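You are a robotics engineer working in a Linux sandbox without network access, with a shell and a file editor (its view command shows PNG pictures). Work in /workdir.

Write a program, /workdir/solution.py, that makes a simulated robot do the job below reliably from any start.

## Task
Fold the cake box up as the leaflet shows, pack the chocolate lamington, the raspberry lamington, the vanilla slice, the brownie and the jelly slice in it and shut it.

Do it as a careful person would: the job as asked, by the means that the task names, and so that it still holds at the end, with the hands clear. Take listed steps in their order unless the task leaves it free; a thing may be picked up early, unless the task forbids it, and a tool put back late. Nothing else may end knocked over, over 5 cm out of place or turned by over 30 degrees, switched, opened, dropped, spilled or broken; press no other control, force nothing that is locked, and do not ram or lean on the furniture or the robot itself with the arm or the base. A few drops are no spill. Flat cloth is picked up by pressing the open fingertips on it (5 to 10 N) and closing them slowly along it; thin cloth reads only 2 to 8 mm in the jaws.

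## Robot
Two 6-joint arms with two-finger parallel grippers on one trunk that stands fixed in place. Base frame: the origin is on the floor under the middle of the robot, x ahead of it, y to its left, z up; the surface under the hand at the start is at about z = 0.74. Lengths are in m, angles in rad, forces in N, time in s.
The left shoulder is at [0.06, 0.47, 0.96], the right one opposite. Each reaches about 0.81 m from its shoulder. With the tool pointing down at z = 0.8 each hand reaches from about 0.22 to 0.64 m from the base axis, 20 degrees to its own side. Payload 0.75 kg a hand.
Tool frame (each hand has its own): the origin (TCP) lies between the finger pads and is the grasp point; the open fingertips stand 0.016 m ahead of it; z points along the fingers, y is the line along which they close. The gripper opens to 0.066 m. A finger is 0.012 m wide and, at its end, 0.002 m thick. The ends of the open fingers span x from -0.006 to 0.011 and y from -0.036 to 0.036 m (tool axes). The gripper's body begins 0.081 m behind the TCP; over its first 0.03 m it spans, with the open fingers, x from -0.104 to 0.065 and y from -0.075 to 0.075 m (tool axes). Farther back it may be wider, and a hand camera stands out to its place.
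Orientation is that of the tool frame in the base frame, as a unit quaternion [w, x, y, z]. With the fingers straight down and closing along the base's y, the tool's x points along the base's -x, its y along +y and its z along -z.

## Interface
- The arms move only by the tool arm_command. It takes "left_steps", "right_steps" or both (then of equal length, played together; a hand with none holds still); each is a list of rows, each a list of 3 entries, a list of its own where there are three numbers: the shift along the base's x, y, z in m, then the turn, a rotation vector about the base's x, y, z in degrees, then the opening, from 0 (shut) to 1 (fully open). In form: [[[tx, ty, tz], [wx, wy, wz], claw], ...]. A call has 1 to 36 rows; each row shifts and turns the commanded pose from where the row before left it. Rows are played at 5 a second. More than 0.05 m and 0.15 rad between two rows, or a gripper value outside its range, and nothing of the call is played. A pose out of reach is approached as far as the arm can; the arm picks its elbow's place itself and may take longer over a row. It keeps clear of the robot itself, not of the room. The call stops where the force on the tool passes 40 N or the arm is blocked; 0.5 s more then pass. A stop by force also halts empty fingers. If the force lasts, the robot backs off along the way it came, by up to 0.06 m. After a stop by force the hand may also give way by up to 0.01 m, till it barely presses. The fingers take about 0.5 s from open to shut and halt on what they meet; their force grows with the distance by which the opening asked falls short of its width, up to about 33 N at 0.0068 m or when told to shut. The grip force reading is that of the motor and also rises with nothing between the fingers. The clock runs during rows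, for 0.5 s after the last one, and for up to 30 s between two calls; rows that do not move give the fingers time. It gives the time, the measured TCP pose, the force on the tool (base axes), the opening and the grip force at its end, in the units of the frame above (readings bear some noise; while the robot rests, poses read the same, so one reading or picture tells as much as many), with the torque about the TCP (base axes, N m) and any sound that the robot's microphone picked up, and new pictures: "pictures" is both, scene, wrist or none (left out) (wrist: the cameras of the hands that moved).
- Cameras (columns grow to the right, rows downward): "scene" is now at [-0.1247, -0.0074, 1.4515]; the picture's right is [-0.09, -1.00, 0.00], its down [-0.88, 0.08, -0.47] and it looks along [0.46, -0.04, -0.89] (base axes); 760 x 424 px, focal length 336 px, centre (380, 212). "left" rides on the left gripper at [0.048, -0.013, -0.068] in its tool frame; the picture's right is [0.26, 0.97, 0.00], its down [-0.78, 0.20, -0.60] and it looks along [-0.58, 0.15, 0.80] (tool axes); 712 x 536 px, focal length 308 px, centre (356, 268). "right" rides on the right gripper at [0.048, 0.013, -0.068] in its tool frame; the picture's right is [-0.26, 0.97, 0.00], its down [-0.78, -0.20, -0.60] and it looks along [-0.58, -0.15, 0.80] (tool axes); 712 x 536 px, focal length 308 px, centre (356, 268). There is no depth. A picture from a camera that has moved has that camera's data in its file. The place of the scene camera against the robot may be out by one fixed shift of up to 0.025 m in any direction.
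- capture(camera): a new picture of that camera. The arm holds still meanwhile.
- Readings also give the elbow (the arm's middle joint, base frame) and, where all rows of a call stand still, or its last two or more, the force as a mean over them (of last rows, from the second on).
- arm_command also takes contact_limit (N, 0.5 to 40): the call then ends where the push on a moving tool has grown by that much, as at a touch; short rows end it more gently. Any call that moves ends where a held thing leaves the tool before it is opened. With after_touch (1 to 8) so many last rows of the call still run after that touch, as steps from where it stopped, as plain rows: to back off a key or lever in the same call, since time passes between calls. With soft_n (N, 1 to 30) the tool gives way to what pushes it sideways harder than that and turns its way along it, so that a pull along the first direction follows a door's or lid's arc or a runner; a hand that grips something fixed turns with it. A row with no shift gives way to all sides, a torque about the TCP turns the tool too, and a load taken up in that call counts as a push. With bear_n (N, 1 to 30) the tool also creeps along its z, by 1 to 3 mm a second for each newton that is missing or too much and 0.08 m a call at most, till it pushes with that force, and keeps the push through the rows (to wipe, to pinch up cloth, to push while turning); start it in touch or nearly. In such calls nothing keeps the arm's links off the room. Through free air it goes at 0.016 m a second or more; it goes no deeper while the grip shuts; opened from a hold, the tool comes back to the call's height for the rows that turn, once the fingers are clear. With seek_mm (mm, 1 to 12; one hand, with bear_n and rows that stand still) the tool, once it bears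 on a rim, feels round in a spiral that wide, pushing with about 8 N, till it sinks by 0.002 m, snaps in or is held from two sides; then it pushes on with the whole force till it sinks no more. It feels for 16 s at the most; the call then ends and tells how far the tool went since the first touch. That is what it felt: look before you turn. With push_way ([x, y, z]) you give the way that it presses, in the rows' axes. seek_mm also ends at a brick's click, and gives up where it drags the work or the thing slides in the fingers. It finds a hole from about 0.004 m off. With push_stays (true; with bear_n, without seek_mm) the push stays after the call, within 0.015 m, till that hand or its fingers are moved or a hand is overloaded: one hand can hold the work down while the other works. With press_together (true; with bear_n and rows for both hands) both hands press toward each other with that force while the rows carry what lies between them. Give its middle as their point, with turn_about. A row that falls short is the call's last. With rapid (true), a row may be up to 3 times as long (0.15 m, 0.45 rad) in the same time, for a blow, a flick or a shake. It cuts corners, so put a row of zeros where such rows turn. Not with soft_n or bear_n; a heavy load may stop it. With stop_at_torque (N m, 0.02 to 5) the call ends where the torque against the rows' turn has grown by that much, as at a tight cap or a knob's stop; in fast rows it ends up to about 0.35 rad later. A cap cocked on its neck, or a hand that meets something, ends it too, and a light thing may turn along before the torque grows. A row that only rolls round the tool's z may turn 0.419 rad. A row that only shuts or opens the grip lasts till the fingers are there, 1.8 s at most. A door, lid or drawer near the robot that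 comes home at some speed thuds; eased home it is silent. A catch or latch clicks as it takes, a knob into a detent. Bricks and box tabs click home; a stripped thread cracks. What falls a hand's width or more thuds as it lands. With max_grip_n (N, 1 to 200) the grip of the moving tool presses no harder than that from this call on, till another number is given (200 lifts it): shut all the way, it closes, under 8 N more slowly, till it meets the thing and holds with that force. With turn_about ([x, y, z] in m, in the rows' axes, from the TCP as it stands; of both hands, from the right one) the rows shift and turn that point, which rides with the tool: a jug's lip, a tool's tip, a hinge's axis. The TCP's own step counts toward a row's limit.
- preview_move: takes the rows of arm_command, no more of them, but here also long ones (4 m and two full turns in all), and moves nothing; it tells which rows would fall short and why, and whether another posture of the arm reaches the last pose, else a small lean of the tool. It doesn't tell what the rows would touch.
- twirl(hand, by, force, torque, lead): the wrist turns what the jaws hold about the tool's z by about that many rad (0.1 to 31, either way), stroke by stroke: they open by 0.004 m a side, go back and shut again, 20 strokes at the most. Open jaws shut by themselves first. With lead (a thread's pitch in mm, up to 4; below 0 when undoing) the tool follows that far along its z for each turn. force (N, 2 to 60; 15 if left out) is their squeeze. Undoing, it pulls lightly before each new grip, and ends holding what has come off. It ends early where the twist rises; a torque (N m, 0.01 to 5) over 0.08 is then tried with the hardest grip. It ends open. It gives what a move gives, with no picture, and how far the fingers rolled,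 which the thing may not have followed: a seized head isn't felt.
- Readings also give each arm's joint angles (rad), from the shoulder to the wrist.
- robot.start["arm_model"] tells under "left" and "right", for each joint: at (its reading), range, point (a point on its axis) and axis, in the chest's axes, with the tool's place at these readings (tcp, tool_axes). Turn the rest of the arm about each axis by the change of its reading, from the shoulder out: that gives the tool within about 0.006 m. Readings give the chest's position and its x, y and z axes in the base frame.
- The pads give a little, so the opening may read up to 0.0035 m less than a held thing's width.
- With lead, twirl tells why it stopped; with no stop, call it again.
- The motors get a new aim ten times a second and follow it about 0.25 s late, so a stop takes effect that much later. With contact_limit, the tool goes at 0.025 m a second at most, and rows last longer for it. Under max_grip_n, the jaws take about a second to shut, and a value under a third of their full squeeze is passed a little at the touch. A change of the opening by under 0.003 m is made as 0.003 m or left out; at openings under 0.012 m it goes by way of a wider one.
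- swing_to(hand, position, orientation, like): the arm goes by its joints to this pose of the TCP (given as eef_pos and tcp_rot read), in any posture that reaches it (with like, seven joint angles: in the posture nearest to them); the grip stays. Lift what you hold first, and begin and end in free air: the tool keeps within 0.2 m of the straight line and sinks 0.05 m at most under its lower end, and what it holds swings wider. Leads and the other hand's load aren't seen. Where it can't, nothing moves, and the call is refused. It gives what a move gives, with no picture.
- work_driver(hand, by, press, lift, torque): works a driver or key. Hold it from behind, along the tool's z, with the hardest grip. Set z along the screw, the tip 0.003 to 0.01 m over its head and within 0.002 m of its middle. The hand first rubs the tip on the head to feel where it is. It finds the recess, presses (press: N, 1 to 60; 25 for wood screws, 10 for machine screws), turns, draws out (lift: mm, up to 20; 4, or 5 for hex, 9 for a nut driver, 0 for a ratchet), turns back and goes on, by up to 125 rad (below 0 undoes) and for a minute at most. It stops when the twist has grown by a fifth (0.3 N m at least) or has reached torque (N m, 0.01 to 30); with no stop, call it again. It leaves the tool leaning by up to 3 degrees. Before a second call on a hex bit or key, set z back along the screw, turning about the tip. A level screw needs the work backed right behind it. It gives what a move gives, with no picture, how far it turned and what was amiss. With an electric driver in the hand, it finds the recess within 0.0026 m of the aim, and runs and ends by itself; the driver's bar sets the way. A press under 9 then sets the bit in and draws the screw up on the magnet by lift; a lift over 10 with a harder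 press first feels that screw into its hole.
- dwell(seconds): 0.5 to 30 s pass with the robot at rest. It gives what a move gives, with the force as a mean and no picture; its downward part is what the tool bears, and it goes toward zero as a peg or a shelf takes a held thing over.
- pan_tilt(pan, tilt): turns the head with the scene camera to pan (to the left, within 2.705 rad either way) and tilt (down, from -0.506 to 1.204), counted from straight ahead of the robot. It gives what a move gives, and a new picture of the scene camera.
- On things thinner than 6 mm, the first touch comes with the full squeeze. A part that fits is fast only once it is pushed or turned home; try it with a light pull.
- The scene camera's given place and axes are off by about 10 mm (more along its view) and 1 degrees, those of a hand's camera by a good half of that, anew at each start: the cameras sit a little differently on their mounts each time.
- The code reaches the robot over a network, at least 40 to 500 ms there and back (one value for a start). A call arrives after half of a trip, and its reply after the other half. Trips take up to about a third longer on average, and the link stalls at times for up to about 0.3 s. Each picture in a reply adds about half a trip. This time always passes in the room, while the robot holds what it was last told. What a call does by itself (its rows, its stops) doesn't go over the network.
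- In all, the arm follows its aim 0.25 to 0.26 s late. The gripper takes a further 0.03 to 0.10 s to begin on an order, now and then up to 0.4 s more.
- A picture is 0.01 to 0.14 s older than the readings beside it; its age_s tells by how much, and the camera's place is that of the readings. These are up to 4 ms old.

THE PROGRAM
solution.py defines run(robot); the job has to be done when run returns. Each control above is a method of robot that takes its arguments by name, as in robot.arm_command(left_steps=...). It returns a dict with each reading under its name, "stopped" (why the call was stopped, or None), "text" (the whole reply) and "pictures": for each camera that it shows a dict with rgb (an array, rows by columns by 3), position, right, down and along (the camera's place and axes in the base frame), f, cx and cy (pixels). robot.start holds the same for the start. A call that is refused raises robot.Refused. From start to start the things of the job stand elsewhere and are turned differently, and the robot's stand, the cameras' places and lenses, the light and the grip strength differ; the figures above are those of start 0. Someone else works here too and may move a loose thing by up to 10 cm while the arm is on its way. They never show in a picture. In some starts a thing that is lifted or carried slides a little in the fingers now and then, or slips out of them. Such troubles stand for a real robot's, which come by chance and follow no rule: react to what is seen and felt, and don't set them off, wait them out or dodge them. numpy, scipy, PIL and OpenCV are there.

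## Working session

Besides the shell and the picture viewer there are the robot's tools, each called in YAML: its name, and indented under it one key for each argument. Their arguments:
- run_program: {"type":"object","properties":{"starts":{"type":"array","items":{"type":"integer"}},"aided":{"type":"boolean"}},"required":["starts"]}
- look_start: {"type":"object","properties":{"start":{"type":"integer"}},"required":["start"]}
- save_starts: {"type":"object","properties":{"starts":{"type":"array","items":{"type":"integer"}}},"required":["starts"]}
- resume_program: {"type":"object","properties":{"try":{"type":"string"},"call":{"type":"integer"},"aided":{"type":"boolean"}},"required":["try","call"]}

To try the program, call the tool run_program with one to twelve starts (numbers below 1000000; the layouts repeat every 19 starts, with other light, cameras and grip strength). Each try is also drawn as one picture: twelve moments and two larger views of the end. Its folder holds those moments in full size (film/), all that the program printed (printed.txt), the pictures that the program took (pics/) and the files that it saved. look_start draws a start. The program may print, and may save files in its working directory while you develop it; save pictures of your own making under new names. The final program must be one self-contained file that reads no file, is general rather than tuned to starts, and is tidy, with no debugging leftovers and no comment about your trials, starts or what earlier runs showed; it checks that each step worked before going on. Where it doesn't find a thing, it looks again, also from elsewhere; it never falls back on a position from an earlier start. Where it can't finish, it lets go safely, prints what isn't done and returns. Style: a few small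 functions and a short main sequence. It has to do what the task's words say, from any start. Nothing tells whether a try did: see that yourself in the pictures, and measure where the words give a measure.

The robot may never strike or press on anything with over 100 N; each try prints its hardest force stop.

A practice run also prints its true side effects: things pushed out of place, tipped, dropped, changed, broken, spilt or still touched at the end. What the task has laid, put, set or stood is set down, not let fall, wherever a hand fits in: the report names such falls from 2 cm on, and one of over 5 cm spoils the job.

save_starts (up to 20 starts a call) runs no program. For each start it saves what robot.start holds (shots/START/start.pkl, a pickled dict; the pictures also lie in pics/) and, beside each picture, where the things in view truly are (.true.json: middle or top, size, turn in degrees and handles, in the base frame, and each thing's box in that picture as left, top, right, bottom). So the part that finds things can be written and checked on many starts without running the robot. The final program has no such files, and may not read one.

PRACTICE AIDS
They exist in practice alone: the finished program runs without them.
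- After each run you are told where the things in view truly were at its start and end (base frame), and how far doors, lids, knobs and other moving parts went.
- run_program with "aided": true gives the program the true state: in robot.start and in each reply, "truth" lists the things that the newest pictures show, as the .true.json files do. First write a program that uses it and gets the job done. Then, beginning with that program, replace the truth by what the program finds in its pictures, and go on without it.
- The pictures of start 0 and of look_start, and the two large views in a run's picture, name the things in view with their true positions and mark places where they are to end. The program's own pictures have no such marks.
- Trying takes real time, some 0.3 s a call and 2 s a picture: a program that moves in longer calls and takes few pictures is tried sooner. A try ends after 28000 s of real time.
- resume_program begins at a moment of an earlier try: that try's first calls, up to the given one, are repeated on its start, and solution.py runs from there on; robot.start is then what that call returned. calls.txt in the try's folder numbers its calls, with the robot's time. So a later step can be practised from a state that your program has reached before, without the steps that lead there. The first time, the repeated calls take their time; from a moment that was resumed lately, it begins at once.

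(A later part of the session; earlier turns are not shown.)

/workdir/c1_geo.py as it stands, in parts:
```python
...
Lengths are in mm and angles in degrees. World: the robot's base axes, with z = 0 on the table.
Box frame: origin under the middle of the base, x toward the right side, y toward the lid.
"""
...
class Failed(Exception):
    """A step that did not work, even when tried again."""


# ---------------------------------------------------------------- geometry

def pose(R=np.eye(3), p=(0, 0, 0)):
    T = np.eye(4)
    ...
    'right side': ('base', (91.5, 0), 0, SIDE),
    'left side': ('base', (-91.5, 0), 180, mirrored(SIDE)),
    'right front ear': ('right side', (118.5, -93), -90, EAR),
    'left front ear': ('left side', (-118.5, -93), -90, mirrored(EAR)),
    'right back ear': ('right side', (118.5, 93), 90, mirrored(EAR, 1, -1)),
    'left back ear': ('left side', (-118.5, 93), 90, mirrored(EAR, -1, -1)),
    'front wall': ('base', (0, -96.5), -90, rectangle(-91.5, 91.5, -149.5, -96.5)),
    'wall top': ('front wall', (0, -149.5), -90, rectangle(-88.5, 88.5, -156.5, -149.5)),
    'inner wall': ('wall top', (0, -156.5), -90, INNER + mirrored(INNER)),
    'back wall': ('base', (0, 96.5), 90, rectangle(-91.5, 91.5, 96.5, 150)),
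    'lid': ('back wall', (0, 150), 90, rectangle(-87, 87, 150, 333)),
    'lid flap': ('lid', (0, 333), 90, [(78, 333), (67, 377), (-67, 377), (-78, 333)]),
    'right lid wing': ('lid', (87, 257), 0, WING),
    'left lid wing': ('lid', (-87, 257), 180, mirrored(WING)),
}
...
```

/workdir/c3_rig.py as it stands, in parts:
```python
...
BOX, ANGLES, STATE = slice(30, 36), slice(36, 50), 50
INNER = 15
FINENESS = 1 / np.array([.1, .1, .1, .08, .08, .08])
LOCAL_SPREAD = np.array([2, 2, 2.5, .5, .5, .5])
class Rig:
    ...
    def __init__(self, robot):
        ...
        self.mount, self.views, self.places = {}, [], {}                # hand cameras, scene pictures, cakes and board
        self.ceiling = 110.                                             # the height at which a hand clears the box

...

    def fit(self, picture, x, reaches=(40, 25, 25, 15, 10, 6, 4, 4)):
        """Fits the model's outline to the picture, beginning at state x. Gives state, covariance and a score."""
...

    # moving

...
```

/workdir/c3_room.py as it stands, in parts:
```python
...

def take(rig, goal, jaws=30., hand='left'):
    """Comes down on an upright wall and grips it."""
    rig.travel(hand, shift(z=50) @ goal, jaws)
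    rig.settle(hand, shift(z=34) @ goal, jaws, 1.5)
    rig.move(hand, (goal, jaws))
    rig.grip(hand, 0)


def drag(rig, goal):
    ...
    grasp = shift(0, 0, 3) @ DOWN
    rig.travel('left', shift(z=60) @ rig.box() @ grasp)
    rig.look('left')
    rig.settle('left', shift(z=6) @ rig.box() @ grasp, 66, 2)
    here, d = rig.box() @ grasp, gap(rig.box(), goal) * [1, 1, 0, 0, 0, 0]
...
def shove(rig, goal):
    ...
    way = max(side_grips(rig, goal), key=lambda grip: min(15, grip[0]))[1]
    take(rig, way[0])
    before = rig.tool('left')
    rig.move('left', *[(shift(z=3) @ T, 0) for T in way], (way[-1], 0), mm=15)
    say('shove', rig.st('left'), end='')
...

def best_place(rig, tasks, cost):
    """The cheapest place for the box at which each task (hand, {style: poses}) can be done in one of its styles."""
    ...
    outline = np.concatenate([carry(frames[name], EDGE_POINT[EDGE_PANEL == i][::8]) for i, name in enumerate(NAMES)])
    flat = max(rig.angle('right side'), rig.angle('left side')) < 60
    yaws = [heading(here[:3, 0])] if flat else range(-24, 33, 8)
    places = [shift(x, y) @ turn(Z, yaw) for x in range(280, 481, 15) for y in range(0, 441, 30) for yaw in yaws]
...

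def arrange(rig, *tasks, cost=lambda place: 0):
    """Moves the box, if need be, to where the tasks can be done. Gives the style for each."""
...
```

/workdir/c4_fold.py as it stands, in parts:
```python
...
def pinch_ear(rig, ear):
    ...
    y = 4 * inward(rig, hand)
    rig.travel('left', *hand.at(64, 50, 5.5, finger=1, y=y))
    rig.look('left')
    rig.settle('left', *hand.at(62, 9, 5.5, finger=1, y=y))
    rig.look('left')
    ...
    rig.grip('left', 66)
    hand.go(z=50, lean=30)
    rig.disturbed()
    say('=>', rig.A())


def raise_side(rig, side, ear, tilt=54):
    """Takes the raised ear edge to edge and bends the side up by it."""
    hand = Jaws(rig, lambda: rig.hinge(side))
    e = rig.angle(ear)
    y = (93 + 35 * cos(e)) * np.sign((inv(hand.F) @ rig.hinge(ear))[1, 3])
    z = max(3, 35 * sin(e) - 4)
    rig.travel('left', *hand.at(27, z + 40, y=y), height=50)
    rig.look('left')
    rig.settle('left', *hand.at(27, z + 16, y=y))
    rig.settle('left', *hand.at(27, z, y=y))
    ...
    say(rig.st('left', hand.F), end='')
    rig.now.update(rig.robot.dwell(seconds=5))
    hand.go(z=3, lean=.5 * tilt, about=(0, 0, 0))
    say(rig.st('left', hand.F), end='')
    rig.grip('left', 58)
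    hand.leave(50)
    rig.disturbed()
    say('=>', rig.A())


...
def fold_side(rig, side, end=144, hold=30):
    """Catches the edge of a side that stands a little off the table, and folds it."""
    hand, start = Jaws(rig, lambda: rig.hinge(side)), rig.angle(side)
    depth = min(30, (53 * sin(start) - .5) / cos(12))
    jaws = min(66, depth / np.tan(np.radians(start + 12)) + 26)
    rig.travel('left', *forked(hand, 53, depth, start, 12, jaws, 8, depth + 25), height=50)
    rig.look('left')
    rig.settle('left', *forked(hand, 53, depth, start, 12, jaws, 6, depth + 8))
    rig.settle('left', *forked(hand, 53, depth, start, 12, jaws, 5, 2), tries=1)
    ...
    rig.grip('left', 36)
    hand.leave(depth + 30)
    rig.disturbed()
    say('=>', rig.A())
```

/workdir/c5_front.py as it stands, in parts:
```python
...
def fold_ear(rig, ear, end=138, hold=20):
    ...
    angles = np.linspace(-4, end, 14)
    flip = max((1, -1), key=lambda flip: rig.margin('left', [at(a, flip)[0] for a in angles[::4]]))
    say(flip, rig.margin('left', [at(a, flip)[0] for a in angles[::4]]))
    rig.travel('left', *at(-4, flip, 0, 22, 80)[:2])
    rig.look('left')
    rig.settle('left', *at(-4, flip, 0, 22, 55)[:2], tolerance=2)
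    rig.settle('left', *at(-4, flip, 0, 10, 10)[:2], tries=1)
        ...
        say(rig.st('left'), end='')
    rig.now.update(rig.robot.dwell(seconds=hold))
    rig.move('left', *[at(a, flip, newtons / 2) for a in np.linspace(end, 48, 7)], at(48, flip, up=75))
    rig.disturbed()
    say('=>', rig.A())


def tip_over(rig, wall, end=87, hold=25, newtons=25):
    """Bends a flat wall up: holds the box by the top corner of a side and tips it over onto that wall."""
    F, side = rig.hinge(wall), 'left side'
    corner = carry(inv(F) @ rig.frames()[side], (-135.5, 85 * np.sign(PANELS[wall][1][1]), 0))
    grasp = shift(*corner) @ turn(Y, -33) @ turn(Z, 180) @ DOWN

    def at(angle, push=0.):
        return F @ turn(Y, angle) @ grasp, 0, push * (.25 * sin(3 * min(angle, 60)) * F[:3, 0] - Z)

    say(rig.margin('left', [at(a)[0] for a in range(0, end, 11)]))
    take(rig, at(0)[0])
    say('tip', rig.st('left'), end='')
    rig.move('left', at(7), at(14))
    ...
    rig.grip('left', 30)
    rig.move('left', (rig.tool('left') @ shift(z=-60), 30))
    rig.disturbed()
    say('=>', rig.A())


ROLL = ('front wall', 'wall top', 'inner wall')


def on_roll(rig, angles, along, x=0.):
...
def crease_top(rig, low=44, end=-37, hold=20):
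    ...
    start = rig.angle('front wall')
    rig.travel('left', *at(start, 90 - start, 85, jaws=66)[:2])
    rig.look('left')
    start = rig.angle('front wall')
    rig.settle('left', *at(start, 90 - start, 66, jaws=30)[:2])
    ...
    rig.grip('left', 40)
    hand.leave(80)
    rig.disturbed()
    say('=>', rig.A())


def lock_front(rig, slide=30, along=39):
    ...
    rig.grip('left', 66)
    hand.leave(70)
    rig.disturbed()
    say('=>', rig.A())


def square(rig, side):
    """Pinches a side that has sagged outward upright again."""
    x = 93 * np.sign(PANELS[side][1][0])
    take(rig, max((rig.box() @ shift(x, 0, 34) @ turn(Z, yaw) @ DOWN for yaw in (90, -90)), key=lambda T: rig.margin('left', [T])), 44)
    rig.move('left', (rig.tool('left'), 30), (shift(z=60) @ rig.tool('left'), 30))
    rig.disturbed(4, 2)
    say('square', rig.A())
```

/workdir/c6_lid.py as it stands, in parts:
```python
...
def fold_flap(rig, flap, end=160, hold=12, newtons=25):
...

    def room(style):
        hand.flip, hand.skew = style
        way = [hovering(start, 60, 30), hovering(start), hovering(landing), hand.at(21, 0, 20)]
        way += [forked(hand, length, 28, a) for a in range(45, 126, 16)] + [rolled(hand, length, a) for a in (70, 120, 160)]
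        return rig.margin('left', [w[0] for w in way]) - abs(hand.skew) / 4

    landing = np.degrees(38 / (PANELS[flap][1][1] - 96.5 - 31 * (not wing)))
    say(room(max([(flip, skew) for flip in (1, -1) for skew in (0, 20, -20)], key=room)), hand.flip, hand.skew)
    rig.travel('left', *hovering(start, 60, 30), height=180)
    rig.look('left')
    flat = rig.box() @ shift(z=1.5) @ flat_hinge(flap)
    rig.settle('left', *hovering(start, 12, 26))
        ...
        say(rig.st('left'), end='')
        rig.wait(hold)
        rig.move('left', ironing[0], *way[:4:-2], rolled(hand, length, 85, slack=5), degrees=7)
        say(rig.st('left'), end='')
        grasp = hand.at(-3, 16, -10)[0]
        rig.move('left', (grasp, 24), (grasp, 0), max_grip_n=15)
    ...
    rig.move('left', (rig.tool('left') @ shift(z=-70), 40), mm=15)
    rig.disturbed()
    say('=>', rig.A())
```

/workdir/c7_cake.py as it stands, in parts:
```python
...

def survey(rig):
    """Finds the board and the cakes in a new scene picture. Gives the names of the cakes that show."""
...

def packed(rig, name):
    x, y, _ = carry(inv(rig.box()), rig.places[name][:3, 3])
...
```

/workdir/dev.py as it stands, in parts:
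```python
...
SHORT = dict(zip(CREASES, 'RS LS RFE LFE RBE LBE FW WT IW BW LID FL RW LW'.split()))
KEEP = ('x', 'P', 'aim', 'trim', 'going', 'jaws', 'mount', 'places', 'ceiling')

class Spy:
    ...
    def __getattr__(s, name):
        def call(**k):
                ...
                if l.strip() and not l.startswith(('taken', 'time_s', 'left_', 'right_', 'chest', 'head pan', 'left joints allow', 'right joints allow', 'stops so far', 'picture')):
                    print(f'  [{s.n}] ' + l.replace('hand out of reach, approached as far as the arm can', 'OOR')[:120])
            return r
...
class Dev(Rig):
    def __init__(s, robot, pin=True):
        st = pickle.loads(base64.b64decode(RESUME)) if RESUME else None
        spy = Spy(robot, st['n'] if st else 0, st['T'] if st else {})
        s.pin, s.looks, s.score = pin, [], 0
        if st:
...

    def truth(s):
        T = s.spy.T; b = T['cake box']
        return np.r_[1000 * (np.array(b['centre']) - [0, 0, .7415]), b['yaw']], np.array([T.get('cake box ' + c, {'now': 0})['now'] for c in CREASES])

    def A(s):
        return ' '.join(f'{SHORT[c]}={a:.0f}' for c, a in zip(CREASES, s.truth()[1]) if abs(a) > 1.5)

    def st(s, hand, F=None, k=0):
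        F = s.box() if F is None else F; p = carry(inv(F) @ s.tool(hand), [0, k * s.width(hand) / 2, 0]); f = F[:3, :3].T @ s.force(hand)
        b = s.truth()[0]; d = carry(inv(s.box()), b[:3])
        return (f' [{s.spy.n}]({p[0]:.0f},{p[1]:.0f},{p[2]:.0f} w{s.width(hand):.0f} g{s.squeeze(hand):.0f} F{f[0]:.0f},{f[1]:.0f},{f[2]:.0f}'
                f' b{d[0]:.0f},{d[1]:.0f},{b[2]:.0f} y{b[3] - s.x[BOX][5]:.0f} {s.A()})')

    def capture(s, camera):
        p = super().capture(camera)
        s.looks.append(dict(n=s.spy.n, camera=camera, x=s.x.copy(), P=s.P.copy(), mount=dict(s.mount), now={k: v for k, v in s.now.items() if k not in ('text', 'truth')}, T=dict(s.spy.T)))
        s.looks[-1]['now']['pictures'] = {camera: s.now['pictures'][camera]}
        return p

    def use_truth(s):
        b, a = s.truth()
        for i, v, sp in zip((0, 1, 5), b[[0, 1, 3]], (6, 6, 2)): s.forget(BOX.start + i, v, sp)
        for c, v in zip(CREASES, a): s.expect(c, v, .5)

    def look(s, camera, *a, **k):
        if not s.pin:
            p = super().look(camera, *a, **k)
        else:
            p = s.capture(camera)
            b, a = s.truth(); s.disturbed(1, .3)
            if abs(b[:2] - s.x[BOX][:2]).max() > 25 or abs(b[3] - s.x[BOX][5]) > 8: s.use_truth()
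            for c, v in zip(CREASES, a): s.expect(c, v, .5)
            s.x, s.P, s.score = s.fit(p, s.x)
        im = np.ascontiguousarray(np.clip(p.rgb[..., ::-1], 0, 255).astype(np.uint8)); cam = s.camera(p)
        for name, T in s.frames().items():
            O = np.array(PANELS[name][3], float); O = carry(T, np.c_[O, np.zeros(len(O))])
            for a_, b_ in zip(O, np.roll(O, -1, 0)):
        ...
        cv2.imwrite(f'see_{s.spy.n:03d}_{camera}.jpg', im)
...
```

View /workdir/a.png

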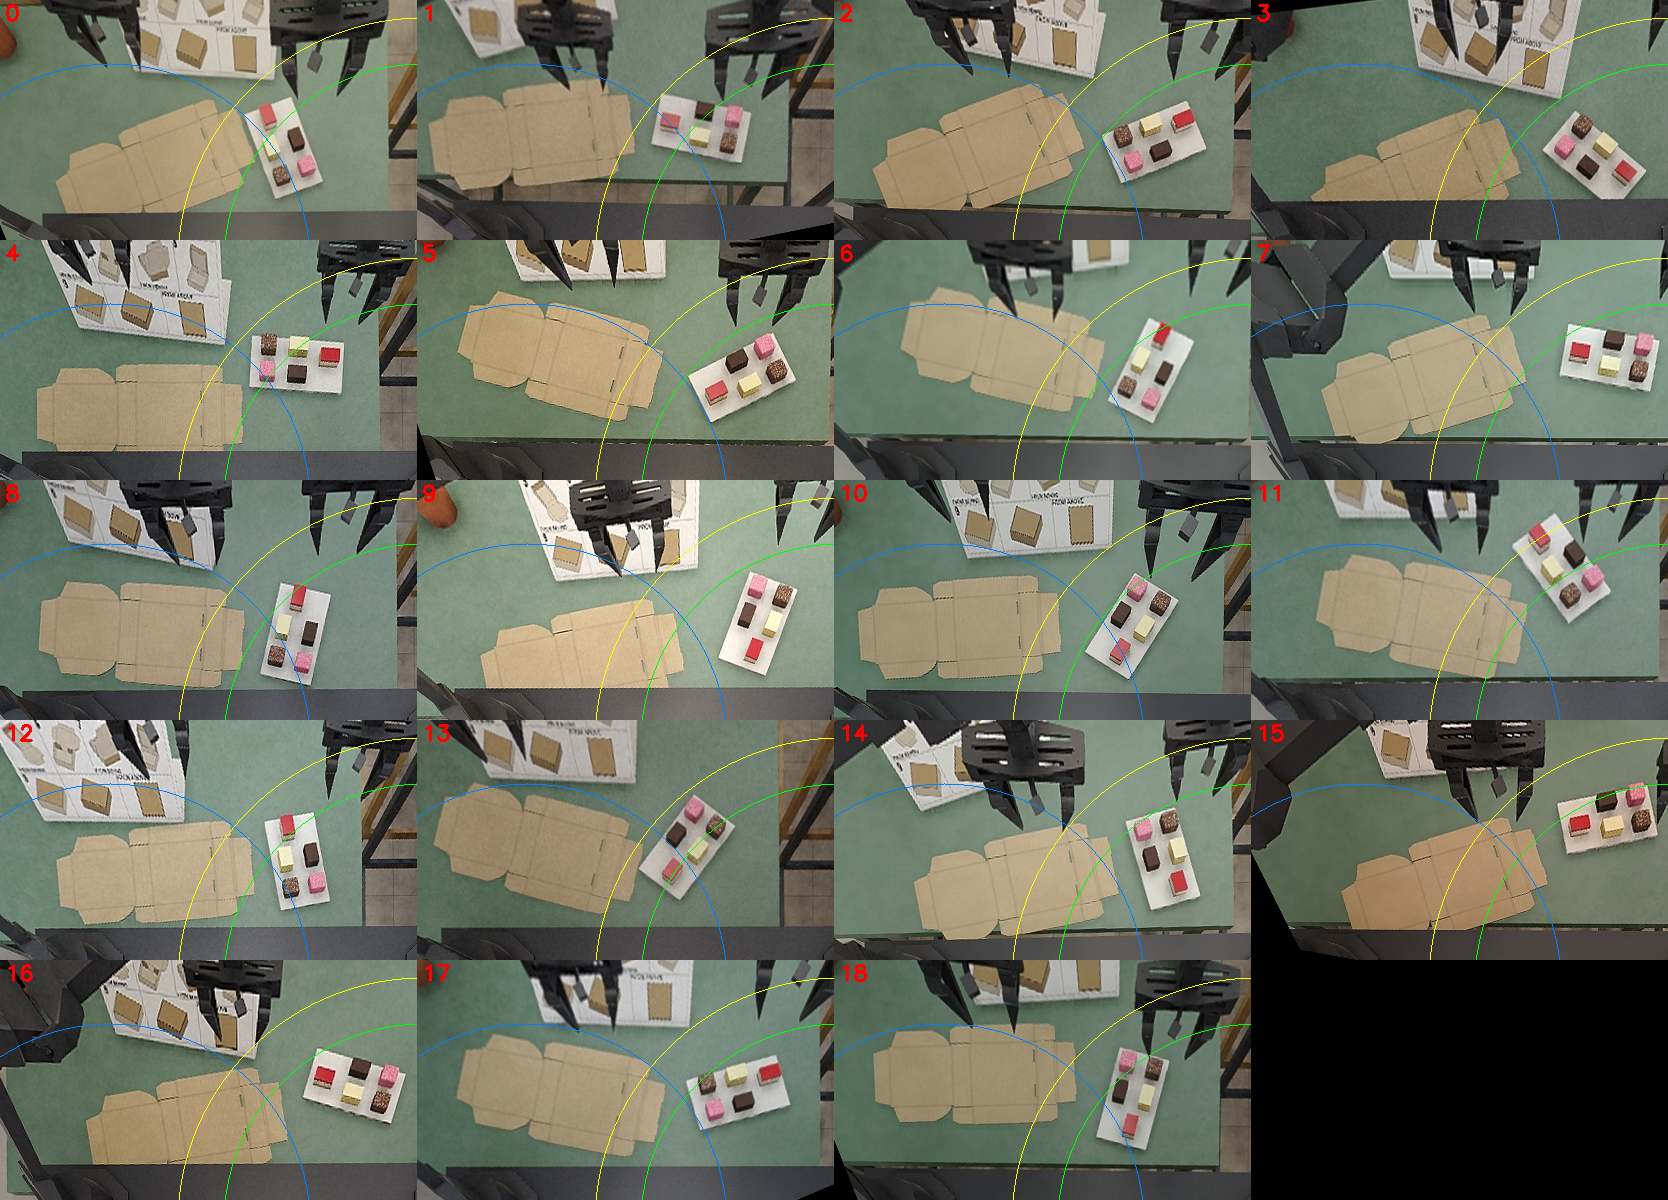

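```bash
cd /workdir; ls runs/058_start10/pics | head -5; mkdir -p old/ctx11a; cp c[0-9]_*.py dev.py old/ctx11a/; python3 - <<'E'
def sub(f,*pairs):
    s=open(f).read()
    for a,b in zip(pairs[::2],pairs[1::2]):
        assert s.count(a)==1,(f,a,s.count(a))
        s=s.replace(a,b)
    open(f,'w').write(s)
sub('c1_geo.py','''    """A step that did not work, even when tried again."""
''','''    """A step that did not work, even when tried again."""


class Astray(Exception):
    """The box is not as it was thought to be."""
''')
s=open('c3_rig.py').read()
a=s.index("    def fit(self"); b=s.index("    # moving")
s=s[:a]+'''    def fit(self, picture):
        """Fits the model's edges to those in a picture."""
        x, prior = self.x, inv(self.P)
        for reach in (40, 25, 25, 15, 10, 6, 4, 4):
            panels, P, uv, n, inner = picture.edge_points(self.camera(picture, x), self.frames(x))
            offset, seen = picture.find_edges(uv, n, reach)
            offset[inner], seen[inner] = picture.find_seams(uv[inner], n[inner], reach)
            seen[inner] &= reach <= (15 if picture.near else 6)
            J, offset = self.sensitivity(picture, x, panels[seen], P[seen], n[seen]), offset[seen]
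            step, spread = np.zeros(STATE), max(1, reach / 6)
            for _ in range(6):
                weight = .15 / (spread ** 2 + (offset - J @ step) ** 2)
                information = prior + J.T @ (J * weight[:, None])
                step = np.linalg.solve(information, J.T @ (weight * offset) - prior @ (x - self.x))
            x = x + step
        self.x, self.P = x, inv(information)

    def agreement(self, picture):
        """Share of the picture's card and table near the model's outline that is as the model has it."""
        mask, band = picture.silhouette(self.camera(picture), self.frames()), np.ones((25, 25) if picture.near else (11, 11))
        near = cv2.dilate(mask, band) > 0
        wrong = np.maximum(0, picture.card * (1 - 2. * mask))[near].sum()
        return 1 - wrong / (abs(picture.card[near & (cv2.erode(mask, band) == 0)]).sum() + 1)

    def support(self, picture):
        """How many of the model's edge points the picture bears out, less those that it belies."""
        _, _, uv, n, inner = picture.edge_points(self.camera(picture), self.frames())
        inside, outside = (sample(picture.card, uv + k * n * (1 + picture.near)) for k in (-1.5, 1.5))
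        return np.where(inner, np.clip(4 * sample(picture.busy, uv) - 1.2, -1, 1), np.minimum(inside, -outside)).sum()

    def search(self, picture):
        """Finds the box anew in a scene picture, by trying its outline all over the table."""
        camera, (x, y, yaw), found = self.camera(picture), self.x[BOX][[0, 1, 5]], []
        uv = picture.project(camera, np.mgrid[-650:651:5, -650:651:5, 0:1][..., 0].transpose(1, 2, 0) + (x, y, 0))[0]
        card = sample(np.pad(picture.card[1:-1, 1:-1], 1), uv).astype(np.float32)
        for turned in yaw + np.arange(-48, 49, 6):
            mask = picture.silhouette(camera, panel_frames(shift(x, y) @ turn(Z, turned), self.x[ANGLES]))
            shape = sample(mask, uv[45:-45, 45:-45], 0).astype(np.float32)
            match = cv2.matchTemplate(card, 2 * shape - cv2.dilate(shape, np.ones((11, 11))), cv2.TM_CCORR)
            i, j = np.unravel_index(match.argmax(), match.shape)
            found.append((match[i, j], x + 5 * (i - 45), y + 5 * (j - 45), turned))
        for i, value, spread in zip((0, 1, 5), max(found)[1:], (25, 25, 5)):
            self.forget(BOX.start + i, value, spread)
        self.fit(picture)

    def look(self, camera):
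        """Takes a picture and brings the model up to date with it."""
        picture, before = self.capture(camera), (self.x.copy(), self.P.copy())
        self.disturbed(1, .3)
        self.fit(picture)
        if camera == 'scene' and self.agreement(picture) < .88:
            self.x, self.P = before
            self.search(picture)
        self.note(picture)
        if self.agreement(picture) < .7:
            self.x, self.P = before
            raise Astray
        return picture

    def judge(self, *outcomes, hand='left'):
        """Finds out by looking which of these sets of crease angles has come about. The first is the likeliest."""
        pictures, results = [self.capture('scene'), self.capture(hand)], []
        self.disturbed()
        self.P[ANGLES, ANGLES] += np.diag([0 if name in self.firm else 16 if self.angle(name) > 20 else 1 for name in CREASES])
        x, P = self.x, self.P
        for outcome in outcomes:
            self.x, self.P = x.copy(), P.copy()
            for name, angle in outcome.items():
                self.expect(name, angle, 6)
            for picture in pictures:
                self.fit(picture)
            results.append((sum(map(self.support, pictures)) + 4 * (not results), self.x, self.P))
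        _, self.x, self.P = max(results, key=lambda result: result[0])
        say('judge', *[f"{r[0]:.0f}:{','.join(f'{r[1][ANGLES][CREASES.index(c)]:.0f}' for c in o)}" for r, o in zip(results, outcomes)])
        self.note(*pictures)
        if min(map(self.agreement, pictures)) < .7:
            raise Astray

'''+s[b:]
s=s.replace("INNER = 15\n","")
s=s.replace("""        self.ceiling = 110. ""","""        self.firm = ()                                                  # creases that the tabs hold
        self.ceiling = 110. """)
open('c3_rig.py','w').write(s)

sub('c3_room.py','''def take(rig, goal, jaws=30., hand='left'):
    """Comes down on an upright wall and grips it."""
    rig.travel(hand, shift(z=50) @ goal, jaws)
    rig.settle(hand, shift(z=34) @ goal, jaws, 1.5)
    rig.move(hand, (goal, jaws))
    rig.grip(hand, 0)
''','''def approach(rig, goal, height=None):
    """Brings the open left hand to a pose near the box, and makes sure that the box is still there."""
    before = rig.box()
    rig.travel('left', goal, 66, height)
    rig.disturbed(6, 1.5)
    rig.look('scene')
    rig.look('left')
    if norm(gap(before, rig.box()) * [1, 1, 1, 0, 0, 3]) > 25:
        raise Astray


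def inspect(rig):
    """Looks at the whole box from above."""
    rig.travel('left', shift(*carry(rig.box(), (-30, 0, rig.ceiling + 60))) @ turn(Y, 15) @ DOWN)
    rig.look('left')


def take(rig, grip, jaws=30.):
    """Comes down on an upright wall, at a pose given against the box, and grips it."""
    approach(rig, shift(z=60) @ rig.box() @ grip)
    goal = rig.box() @ grip
    rig.settle('left', shift(z=34) @ goal, jaws, 1.5)
    rig.move('left', (goal, jaws))
    rig.grip('left', 0)
''','''    rig.travel('left', shift(z=60) @ rig.box() @ grasp)
    rig.look('left')
''','''    approach(rig, shift(z=60) @ rig.box() @ grasp)
''','''    take(rig, way[0])
    before = rig.tool('left')
''','''    take(rig, inv(rig.box()) @ way[0])
    before = rig.tool('left')
''')
s=open('c3_room.py').read()
s=s[:s.index('def arrange')]+'''def near(x, y, yaw=0.):
    """A cost for places of the box that favours one at which the left arm has a good posture."""
    return lambda place: norm([place[0, 3] - x, (place[1, 3] - y) / 2, 2 * (heading(place[:3, 0]) - yaw)]) / 8


def arrange(rig, cost, *tasks):
    """Moves the box, if need be, to where the tasks can be done. Gives the style for each."""
    here = rig.box()

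    def effort(place):
        d = gap(here, place)
        return cost(place) + (5 + norm(d * [1, 1, 0, 0, 0, 2]) / 80 if d.any() else 0)

    place, styles, least = best_place(rig, [(hand, {k: np.array(v) for k, v in ways.items()}) for hand, ways in tasks], effort)
    say('arrange', here[:2, 3], '->', place[:2, 3], f'{heading(place[:3, 0]):.0f}', styles, f'{least:.0f}')
    for _ in range(3):
        if norm(gap(rig.box(), place)[:2]) < 14 and (is_flat(rig) or abs(gap(rig.box(), place)[5]) < 5):
            break
        (drag if is_flat(rig) else shove)(rig, place)
        rig.look('scene')
        rig.look('left')
        say('arranged', gap(place, rig.box()))
    return styles
'''
s=s.replace("""    flat = max(rig.angle('right side'), rig.angle('left side')) < 60
""","""    flat = is_flat(rig)
""").replace("def best_place","""def is_flat(rig):
    return max(rig.angle('right side'), rig.angle('left side')) < 60


def best_place""")
open('c3_room.py','w').write(s)

sub('c4_fold.py',"""    rig.travel('left', *hand.at(64, 50, 5.5, finger=1, y=y))
    rig.look('left')
""","""    approach(rig, hand.at(64, 50, 5.5, finger=1, y=y)[0])
""","""    hand.go(z=50, lean=30)
    rig.disturbed()
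    say('=>', rig.A())
""","""    hand.go(z=50, lean=30)
    rig.judge(*[{ear: angle} for angle in (12, 0, 24)])
""","""    rig.travel('left', *hand.at(27, z + 40, y=y), height=50)
    rig.look('left')
""","""    approach(rig, hand.at(27, z + 40, y=y)[0], 50)
""","""    rig.now.update(rig.robot.dwell(seconds=5))
""","""    rig.wait(5)
""","""    hand.leave(50)
    rig.disturbed()
    say('=>', rig.A())
""","""    hand.leave(50)
    rig.judge(*[{side: angle, ear: e} for angle in (26, 12, 0, 40)])
""","""    hand, start = Jaws(rig, lambda: rig.hinge(side)), rig.angle(side)
    depth = min(30, (53 * sin(start) - .5) / cos(12))
    jaws = min(66, depth / np.tan(np.radians(start + 12)) + 26)
    rig.travel('left', *forked(hand, 53, depth, start, 12, jaws, 8, depth + 25), height=50)
    rig.look('left')
""","""    hand = Jaws(rig, lambda: rig.hinge(side))
    approach(rig, forked(hand, 53, 0, rig.angle(side), 12, 66, 8, 28)[0], 50)
    start = rig.angle(side)
    depth = min(30, (53 * sin(start) - .5) / cos(12))
    jaws = min(66, depth / np.tan(np.radians(start + 12)) + 26)
""","""    hand.leave(depth + 30)
    rig.disturbed()
    say('=>', rig.A())
""","""    hand.leave(depth + 30)
    rig.judge(*[{side: angle} for angle in (82, 66, 48, start)])


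def put_up_side(rig, side):
    \"\"\"Takes a side on toward upright from wherever it stands.\"\"\"
    hand, ways = Jaws(rig, lambda: rig.hinge(side)), {}
    for ear in (name for name in CREASES if PANELS[name][0] == side):
        across, y = Jaws(rig, lambda: rig.hinge(ear)), 127 * np.sign((inv(hand.F) @ rig.hinge(ear))[1, 3])
        ways[ear] = [w[0] for w in (across.at(28, 0, 6), across.at(20, 18, -32), hand.at(27, 3, y=y), hand.at(16, 27, -54, y=y))]
    if max(map(rig.angle, ways)) > 7:
        ways = {ear: way for ear, way in ways.items() if rig.angle(ear) == max(map(rig.angle, ways))}
    forking = [forked(hand, 53, 24, angle)[0] for angle in (26, 75, 110, 144)]
    ear, _ = arrange(rig, near(345 if 'right' in side else 420, 320), ('left', ways), ('left', {0: forking}))
    for _ in range(2):
        if rig.angle(side) < 17 and rig.angle(ear) < 7:
            pinch_ear(rig, ear)
    if rig.angle(side) < 17:
        raise_side(rig, side, ear)
    if rig.angle(side) >= 17:
        fold_side(rig, side)
""")

sub('c5_front.py',"""    flip = max((1, -1), key=lambda flip: rig.margin('left', [at(a, flip)[0] for a in angles[::4]]))
    say(flip, rig.margin('left', [at(a, flip)[0] for a in angles[::4]]))
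    rig.travel('left', *at(-4, flip, 0, 22, 80)[:2])
    rig.look('left')
""","""    flip, = arrange(rig, near(385, 350 - 20 * sy), ('left', {flip: [at(a, flip)[0] for a in angles[::4]] for flip in (1, -1)}))
    approach(rig, at(-4, flip, 0, 22, 80)[0])
""","""    rig.now.update(rig.robot.dwell(seconds=hold))
    rig.move('left', *[at(a, flip, newtons / 2) for a in np.linspace(end, 48, 7)], at(48, flip, up=75))
    rig.disturbed()
    say('=>', rig.A())
""","""    rig.wait(hold)
    rig.move('left', *[at(a, flip, newtons / 2) for a in np.linspace(end, 48, 7)], at(48, flip, up=75))
    rig.judge(*[{ear: angle} for angle in (83, 70, 55, 38, 20, 0)])
""","""    F, side = rig.hinge(wall), 'left side'
    corner = carry(inv(F) @ rig.frames()[side], (-135.5, 85 * np.sign(PANELS[wall][1][1]), 0))
    grasp = shift(*corner) @ turn(Y, -33) @ turn(Z, 180) @ DOWN

    def at(angle, push=0.):
        return F @ turn(Y, angle) @ grasp, 0, push * (.25 * sin(3 * min(angle, 60)) * F[:3, 0] - Z)

    say(rig.margin('left', [at(a)[0] for a in range(0, end, 11)]))
    take(rig, at(0)[0])
""","""    sy = np.sign(PANELS[wall][1][1])
    corner = carry(inv(rig.hinge(wall)) @ rig.frames()['left side'], (-135.5, 85 * sy, 0))
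    grasp = shift(*corner) @ turn(Y, -33) @ turn(Z, 180) @ DOWN

    def at(angle, push=0.):
        F = rig.hinge(wall)
        return F @ turn(Y, angle) @ grasp, 0, push * (.25 * sin(3 * min(angle, 60)) * F[:3, 0] - Z)

    arrange(rig, near(400 - 10 * sy, 350 - 20 * sy), ('left', {0: [at(a)[0] for a in np.linspace(0, end, 5)]}))
    take(rig, inv(rig.box()) @ at(0)[0])
""","""    rig.move('left', (rig.tool('left') @ shift(z=-60), 30))
    rig.disturbed()
    say('=>', rig.A())
""","""    rig.move('left', (rig.tool('left') @ shift(z=-60), 30), (rig.tool('left') @ shift(z=-80), 66))
    rig.judge(*[{wall: angle} for angle in ((50, 35, 18, 0) if sy < 0 else (26, 13, 0, 40))])
""","""    rig.travel('left', *at(start, 90 - start, 85, jaws=66)[:2])
    rig.look('left')
""","""    arrange(rig, near(385, 370), ('left', {0: [at(start, 90 - start)[0], at(low, end)[0], hand.at(-72, 66, 8, finger=-1)[0]]}))
    approach(rig, at(start, 90 - start, 85)[0])
""","""    rig.now.update(rig.robot.dwell(seconds=hold))
    rig.move('left', *[at(*a) for a in np.linspace((low""","""    rig.wait(hold)
    rig.move('left', *[at(*a) for a in np.linspace((low""","""    hand.leave(80)
    rig.disturbed()
    say('=>', rig.A())
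""","""    hand.leave(80)
    rig.judge(*[dict(zip(ROLL, (start + 2, angle, 1))) for angle in (37, 20, 0, 52)])
""","""    hand.leave(70)
    rig.disturbed()
    say('=>', rig.A())
""","""    hand.leave(70)
    rig.disturbed(15, 3, shift(*ahead * 12))
    if clicked:
        rig.firm = tuple(LOCKED)
        for name, angle in LOCKED.items():
            rig.expect(name, angle, .7)
        rig.judge({})
    else:
        rig.judge(*[dict(zip(ROLL, angles)) for angles in ((55, 50, 60), (90, 79, 100), (70, 60, 80), (55, 45, 30), rest)])
""","""ROLL = ('front wall', 'wall top', 'inner wall')
""","""ROLL = ('front wall', 'wall top', 'inner wall')
LOCKED = {'front wall': 90, 'wall top': 79, 'inner wall': 101, 'right side': 89, 'left side': 90, 'right front ear': 90, 'left front ear': 90}
""","""    take(rig, max((rig.box() @ shift(x, 0, 34) @ turn(Z, yaw) @ DOWN for yaw in (90, -90)), key=lambda T: rig.margin('left', [T])), 44)
    rig.move('left', (rig.tool('left'), 30), (shift(z=60) @ rig.tool('left'), 30))
    rig.disturbed(4, 2)
    say('square', rig.A())
""","""    take(rig, max((shift(x, 0, 34) @ turn(Z, yaw) @ DOWN for yaw in (90, -90)), key=lambda T: rig.margin('left', [rig.box() @ T])), 44)
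    rig.move('left', (rig.tool('left'), 30), (shift(z=60) @ rig.tool('left'), 30))
    rig.judge({side: 84})
""")

sub('c6_lid.py',"""    def room(style):
        hand.flip, hand.skew = style
        way = [hovering(start, 60, 30), hovering(start), hovering(landing), hand.at(21, 0, 20)]
        way += [forked(hand, length, 28, a) for a in range(45, 126, 16)] + [rolled(hand, length, a) for a in (70, 120, 160)]
        return rig.margin('left', [w[0] for w in way]) - abs(hand.skew) / 4

    landing = np.degrees(38 / (PANELS[flap][1][1] - 96.5 - 31 * (not wing)))
    say(room(max([(flip, skew) for flip in (1, -1) for skew in (0, 20, -20)], key=room)), hand.flip, hand.skew)
    rig.travel('left', *hovering(start, 60, 30), height=180)
    rig.look('left')
""","""    def poses(style):
        hand.flip, hand.skew = style
        way = [hovering(start, 60, 30), hovering(start), hovering(landing), hand.at(21, 0, 20)]
        way += [forked(hand, length, 28, a) for a in range(45, 126, 20)] + [rolled(hand, length, a) for a in (70, 120, 160) * wing]
        return [waypoint[0] for waypoint in way]

    landing = np.degrees(38 / (PANELS[flap][1][1] - 96.5 - 31 * (not wing)))
    styles = {(flip, skew): poses((flip, skew)) for skew in (0, 20, -20) for flip in (1, -1)}
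    (hand.flip, hand.skew), = arrange(rig, near(415, 320, -8) if 'left' in flap else near(385, 325, 4), ('left', styles))
    flat = rig.box() @ shift(z=1.5) @ flat_hinge(flap)
    approach(rig, hovering(start, 60, 30)[0])
    start = rig.angle('back wall') + rig.angle('lid')
""","""    rig.disturbed()
    say('=>', rig.A())
""","""    rig.judge(*[{flap: angle} for angle in ((96, 80, 64, 45, 22, 0) if wing else (66, 82, 45, 22, 0))])
""")
E
cat > c9_main.py <<'E'


# ---------------------------------------------------------------- the job

def locate(rig):
    """Finds the box and the cakes with the hands out of the way, turning the head if they don't show."""
    rig.park('right')
    rig.park('left')
    for pan in (None, .2, -.2, 0.):
        if pan is not None:
            rig.now.update(rig.robot.pan_tilt(pan=pan, tilt=1.05))
        picture = rig.capture('scene')
        rig.search(picture)
        rig.note(picture)
        if rig.agreement(picture) > .75 and find_board(rig, picture):
            rig.views = rig.views[:1] + [picture]
            return inspect(rig)
    raise Failed('the box or the board is not to be seen')


def ensure(rig, what, done, action, *arguments, tries=3):
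    """Repeats an action till its result is seen."""
    astray = False
    for _ in range(tries):
        try:
            if astray:
                locate(rig)
            if done():
                return
            astray = False
            say('\nSTEP', action.__name__, arguments, rig.spy.n)
            action(rig, *arguments)
        except Astray:
            say('ASTRAY')
            astray = True
    if astray or not done():
        raise Failed(what)


def bend(rig, crease, least, action, *arguments):
    ensure(rig, f'the {crease} is not folded', lambda: rig.angle(crease) >= least, action, *arguments)


def fold_sides(rig):
    for side in ('right side', 'left side'):
        bend(rig, side, 68, put_up_side, side)


def fold_front(rig):
    for ear in ('right front ear', 'left front ear'):
        bend(rig, ear, 70, fold_ear, ear)
    bend(rig, 'front wall', 40, tip_over, 'front wall', 87, 25)
    for side in ('right side', 'left side'):
        if rig.angle(side) < 79:
            bend(rig, side, 76, square, side)
    bend(rig, 'wall top', 25, crease_top)
    ensure(rig, 'the front wall is not locked', lambda: rig.firm, lock_front)


def fold_back(rig):
    for ear in ('right back ear', 'left back ear'):
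        bend(rig, ear, 72, fold_ear, ear)
    bend(rig, 'back wall', 18, tip_over, 'back wall', 84, 0)
    rig.ceiling = 190.
    for flap, least in (('right lid wing', 84), ('lid flap', 52), ('left lid wing', 84)):
        bend(rig, flap, least, fold_flap, flap)


def begin(rig):
    rig.x[BOX][:2] = 420, 250
    rig.views = [rig.capture('scene')]
    ensure(rig, 'the box is not to be seen', lambda: 'left' in rig.mount, locate)
E
python3 - <<'E'
s=open('/workdir/c7_cake.py').read()
a=s.index('def survey'); b=s.index('def packed')
s=s[:a]+'''def find_board(rig, picture):
    """Looks for the board in a scene picture. Tells whether its place is known."""
    board = find(picture, rig.camera(picture), 'board', rig.places.get('board', shift(450, -100)), 330)
    if board is not None:
        rig.places['board'] = board
    return 'board' in rig.places


def survey(rig):
    """Finds the board and the cakes in a new scene picture. Gives the names of the cakes that show."""
    picture = rig.look('scene')
    find_board(rig, picture)
    for name in SLOTS:
        rig.places.setdefault(name, rig.places['board'] @ shift(z=10))
    return [name for name in SLOTS if spot(rig, picture, name, 30) or spot(rig, picture, name, 450)]


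'''+s[b:]
open('/workdir/c7_cake.py','w').write(s)

s=open('/workdir/dev.py').read()
s=s.replace("'places', 'ceiling')","'places', 'ceiling', 'firm')")
s=s.replace("print(f'  [{s.n}] '","say(f'  [{s.n}] '")
s=s.replace("def __init__(s, robot, pin=True):","def __init__(s, robot):").replace("s.pin, s.looks, s.score = pin, [], 0","s.looks = []")
a=s.index("    def truth(s)"); 
s=s[:a]+'''    def truth(s):
        T = s.spy.T
        if 'cake box' not in T: return np.r_[s.x[BOX][:3], s.x[BOX][5]], s.x[ANGLES]
        b = T['cake box']
        return np.r_[1000 * (np.array(b['centre']) - [0, 0, .7415]), b['yaw']], np.array([T.get('cake box ' + c, {'now': 0})['now'] for c in CREASES])

    def A(s):
        a, last = s.truth()[1], getattr(s, 'shown', np.zeros(14)); new = abs(a - last) > 1.5; s.shown = np.where(new, a, last)
        return ' '.join(f'{SHORT[c]}={v:.0f}' for c, v, n in zip(CREASES, a, new) if n)

    def st(s, hand, F=None, k=0):
        F = s.box() if F is None else F; p = carry(inv(F) @ s.tool(hand), [0, k * s.width(hand) / 2, 0]); f = F[:3, :3].T @ s.force(hand)
        b = s.truth()[0]; d = carry(inv(s.box()), b[:3])
        return (f' [{s.spy.n}]({p[0]:.0f},{p[1]:.0f},{p[2]:.0f} w{s.width(hand):.0f} g{s.squeeze(hand):.0f} F{f[0]:.0f},{f[1]:.0f},{f[2]:.0f}'
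                f' b{d[0]:.0f},{d[1]:.0f},{b[2]:.0f} y{b[3] - s.x[BOX][5]:.0f} {s.A()})')

    def capture(s, camera):
        p = super().capture(camera); p.n = s.spy.n
        s.looks.append(dict(n=s.spy.n, camera=camera, x=s.x.copy(), P=s.P.copy(), mount=dict(s.mount), now={k: v for k, v in s.now.items() if k not in ('text', 'truth')}, T=dict(s.spy.T)))
        s.looks[-1]['now']['pictures'] = {camera: {k: v for k, v in s.now['pictures'][camera].items() if k != 'rgb'}}
        return p

    def note(s, *pictures):
        b, a = s.truth(); d = carry(inv(s.box()), b[:3]); e = s.x[ANGLES]
        say(f' <{s.spy.n}', *[f'{p.name[0]}{s.agreement(p):.2f}' for p in pictures], f'b{d[0]:.0f},{d[1]:.0f} y{b[3] - s.x[BOX][5]:.0f}',
            *[f'{SHORT[c]}={t:.0f}~{v:.0f}' for c, t, v in zip(CREASES, a, e) if abs(t - v) > 3.5 or len(pictures) > 1 and max(abs(t), abs(v)) > 3.5 and c not in s.firm], end='>')
        for p in pictures:
            im = np.ascontiguousarray(np.clip(p.rgb[..., ::-1], 0, 255).astype(np.uint8))
            _, _, uv, _, inner = p.edge_points(s.camera(p), s.frames())
            for u, i in zip(uv, inner): cv2.circle(im, tuple(np.round(u).astype(int)), int(p.near), (255, 0, 0) if i else (255, 0, 255), -1)
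            cv2.imwrite(f'see_{p.n:03d}_{p.name}.jpg', im)

    def done(s):
        s.snap(); pickle.dump(s.spy.log, open('states.pkl', 'wb')); pickle.dump((s.spy.start['arm_model'], s.looks), open('looks.pkl', 'wb'))


LEVEL, LOG = 1, None
def say(*a, level=1, **k):
    if level <= LEVEL: print(*a, **k, file=LOG, flush=True)


def run(robot):
    global LOG
    LOG = open('log.txt', 'w')
    rig = Dev(robot); t0 = time.time(); print(time.strftime('%X'))
    try: trial(rig)
    except Failed as e: print('FAILED', e)
    finally: rig.done(); rig.shown = np.zeros(14); print(rig.A(), 'real', round(time.time() - t0), 'cpu', round(time.process_time()), 'calls', rig.spy.n)

'''
open('/workdir/dev.py','w').write(s)
s=open('/workdir/exp.py').read()
s=s[s.index('def cakes'):s.index('def trial')].replace('print(','say(')
open('/workdir/exp.py','w').write('\n'+s+'''def trial(rig):
    begin(rig); fold_sides(rig)
''')
s=open('/workdir/sim.py').read()
s=s.replace("""    def st(s,*a,**k):
        if s.shots""","""    def judge(s,*a,**k): s.look(); s.shown=np.zeros(14); say('\\n=>',s.A())
    def st(s,*a,**k):
        if s.shots""")
open('/workdir/sim.py','w').write(s)
E
python3 mk.py && cat > p3.py <<'E'
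exec(open('p0.py').read())
class Stop(Exception): pass
def approach(*a,**k): raise Stop
take=approach
def go(f,*a):
    t=time.time()
    try: f(rig,*a)
    except Stop: pass
    rig.cpu=max(rig.cpu,time.time()-t)
def say(*a,**k):
    if a[0]=='arrange': print(f'{a[3][0]:.0f},{a[3][1]:.0f},{a[4]}' if norm(a[1]-a[3])>1 else '=',str(a[5]).replace(' ','').replace("'",'').replace('ear','').replace('right','').replace('left','')+a[6],end=' ')
def S(**k):
    for c in CREASES:
        if SHORT[c] in k: rig.x[ANGLES][CREASES.index(c)]=k[SHORT[c]]
for n in map(int,sys.argv[1:]):
    rig=layout(n,None,{}); rig.cpu=0; print(n,end=': ')
    S0,p,T=shot(n,'scene'); b=rig.x[BOX][[0,1,5]].copy(); rig.x[BOX][[0,1,5]]=420,250,0; keep=rig.x.copy(),rig.P.copy(); rig.search(p); print((rig.x[BOX][[0,1,5]]-b).round(),'%.2f'%rig.agreement(p),end=' '); rig.x,rig.P=keep; rig.x[BOX][[0,1,5]]=b
    go(put_up_side,'right side'); S(RS=82); go(put_up_side,'left side'); S(LS=82); print('|',end='')
    go(fold_ear,'right front ear'); S(RFE=83); go(fold_ear,'left front ear'); S(LFE=83); print('|',end='')
    go(tip_over,'front wall'); S(FW=50); go(crease_top); S(FW=90,WT=79,IW=101,RS=90,LS=90); print('|',end='')
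    go(fold_ear,'right back ear'); S(RBE=83); go(fold_ear,'left back ear'); S(LBE=83); go(tip_over,'back wall',84); S(BW=26); print('|',end='')
    go(fold_flap,'right lid wing'); S(RW=95); go(fold_flap,'lid flap'); S(FL=66); go(fold_flap,'left lid wing'); print('%.0fs'%rig.cpu)
E
(python3 p3.py 0 1 2 3 4 5 6 7 8 9 > o1.txt 2>&1 &  python3 p3.py 10 11 12 13 14 15 16 17 18 > o2.txt 2>&1; wait); cat o1.txt o2.txt
```

```text
628_left.json
628_left.png
631_right.json
631_right.png
636_left.json
0: [-1. -4.  0.] 0.98 355,300,20 [front,0]10 415,300,8 [front,0]5 |385,360,0 [1]10 = [1]10 |= [0]10 = [0]10 |= [-1]10 = [1]10 = [0]10 |385,330,8 [(-1,-20)]10 = [(1,0)]10 415,330,-8 [(1,20)]10 3s
1: [-4. -4. -1.] 0.83 355,360,8 [front,0]1 430,360,16 [front,0]4 |385,360,0 [1]10 = [1]10 |415,360,0 [0]10 = [0]10 |= [-1]10 = [1]10 = [0]10 |385,330,8 [(-1,-20)]10 = [(1,0)]10 415,330,-8 [(1,20)]10 3s
2: [-0. -7. -2.] 0.96 355,300,23 [front,0]10 430,300,8 [front,0]6 |385,360,0 [1]10 = [1]10 |= [0]10 = [0]10 |= [-1]10 = [1]10 = [0]10 |385,330,8 [(-1,-20)]10 = [(1,0)]10 415,330,-8 [(1,20)]10 3s
3: [-11.  -7.   0.] 0.98 = [front,0]10 430,300,8 [front,0]6 |385,360,0 [1]10 = [1]10 |= [0]10 = [0]10 |= [-1]10 = [1]10 = [0]10 |385,330,8 [(-1,-20)]10 = [(1,0)]10 415,330,-8 [(1,20)]10 3s
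4: [-13.  -9.   1.] 0.97 = [front,0]6 430,300,8 [front,0]6 |385,360,0 [1]10 = [1]10 |= [0]10 = [0]10 |= [-1]10 = [1]10 = [0]10 |385,330,8 [(-1,-20)]10 = [(1,0)]10 415,330,-8 [(1,20)]10 1s
5: [-16.  11.  -2.] 0.98 325,240,-14 [front,0]3 430,300,8 [front,0]6 |385,360,0 [1]10 = [1]10 |= [0]10 = [0]10 |= [-1]10 = [1]10 = [0]10 |385,330,8 [(-1,-20)]10 = [(1,0)]10 415,330,-8 [(1,20)]10 3s
6: [-10.  -3.  -1.] 0.98 340,240,-12 [front,0]5 430,300,8 [front,0]6 |385,360,0 [1]10 = [1]10 |= [0]10 = [0]10 |= [-1]10 = [1]10 = [0]10 |385,330,8 [(-1,-20)]10 = [(1,0)]10 415,330,-8 [(1,20)]10 3s
7: [-5.  5. -1.] 0.94 355,300,18 [front,0]10 430,300,8 [front,0]6 |385,360,0 [1]10 = [1]10 |= [0]10 = [0]10 |= [-1]10 = [1]10 = [0]10 |385,330,8 [(-1,-20)]10 = [(1,0)]10 415,330,-8 [(1,20)]10 2s
8: [-18.  -2.   0.] 0.98 = [front,0]7 430,300,8 [front,0]6 |385,360,0 [1]10 = [1]10 |= [0]10 = [0]10 |= [-1]10 = [1]10 = [0]10 |385,330,8 [(-1,-20)]10 = [(1,0)]10 415,330,-8 [(1,20)]10 3s
9: [-8. -2. -0.] 0.98 = [front,0]10 430,300,8 [front,0]6 |385,360,0 [1]10 = [1]10 |= [0]10 = [0]10 |= [-1]10 = [1]10 = [0]10 |385,330,8 [(-1,-20)]10 = [(1,0)]10 415,330,-8 [(1,20)]10 2s
10: [-7.  5. -0.] 0.98 355,300,4 [front,0]5 430,300,8 [front,0]6 |385,360,0 [1]10 = [1]10 |= [0]10 = [0]10 |= [-1]10 = [1]10 = [0]10 |385,330,8 [(-1,-20)]10 = [(1,0)]10 415,330,-8 [(1,20)]10 3s
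11: [-39.   7.   1.] 0.96 355,210,-11 [front,0]9 430,240,0 [back,0]8 |385,360,0 [1]10 = [1]10 |= [0]10 = [0]10 |= [-1]10 = [1]10 = [0]10 |385,330,8 [(-1,-20)]10 = [(1,0)]10 415,330,-8 [(1,20)]10 3s
12: [-3. -5.  0.] 0.98 355,240,5 [front,0]10 430,300,8 [front,0]6 |385,360,0 [1]10 = [1]10 |= [0]10 = [0]10 |= [-1]10 = [1]10 = [0]10 |385,330,8 [(-1,-20)]10 = [(1,0)]10 415,330,-8 [(1,20)]10 1s
13: [-21.  -3.   1.] 0.99 295,270,-15 [front,0]-18 415,360,8 [front,0]-1 |= [1]10 = [1]10 |= [0]9 = [0]10 |= [-1]10 = [1]10 = [0]10 |385,330,8 [(-1,-20)]10 = [(1,0)]10 415,330,-8 [(1,20)]10 7s
14: [-17.   2.   1.] 0.91 355,270,10 [front,0]10 430,300,8 [front,0]6 |385,360,0 [1]10 = [1]10 |= [0]10 = [0]10 |= [-1]10 = [1]10 = [0]10 |385,330,8 [(-1,-20)]10 = [(1,0)]10 415,330,-8 [(1,20)]10 2s
15: [-4. -2.  0.] 0.98 355,300,17 [front,0]10 430,300,8 [front,0]6 |385,360,0 [1]10 = [1]10 |= [0]10 = [0]10 |= [-1]10 = [1]10 = [0]10 |385,330,8 [(-1,-20)]10 = [(1,0)]10 415,330,-8 [(1,20)]10 3s
16: [-7.  1.  0.] 0.98 355,270,9 [front,0]10 430,300,8 [front,0]6 |385,360,0 [1]10 = [1]10 |= [0]10 = [0]10 |= [-1]10 = [1]10 = [0]10 |385,330,8 [(-1,-20)]10 = [(1,0)]10 415,330,-8 [(1,20)]10 2s
17: [-22.   5.   0.] 0.98 355,240,-11 [front,0]6 430,300,8 [front,0]6 |385,360,0 [1]10 = [1]10 |= [0]10 = [0]10 |= [-1]10 = [1]10 = [0]10 |385,330,8 [(-1,-20)]10 = [(1,0)]10 415,330,-8 [(1,20)]10 3s
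18: [-12.  -2.  -1.] 0.98 355,270,3 [front,0]8 430,300,8 [front,0]6 |385,360,0 [1]10 = [1]10 |= [0]10 = [0]10 |= [-1]10 = [1]10 = [0]10 |385,330,8 [(-1,-20)]10 = [(1,0)]10 415,330,-8 [(1,20)]10 3s
```

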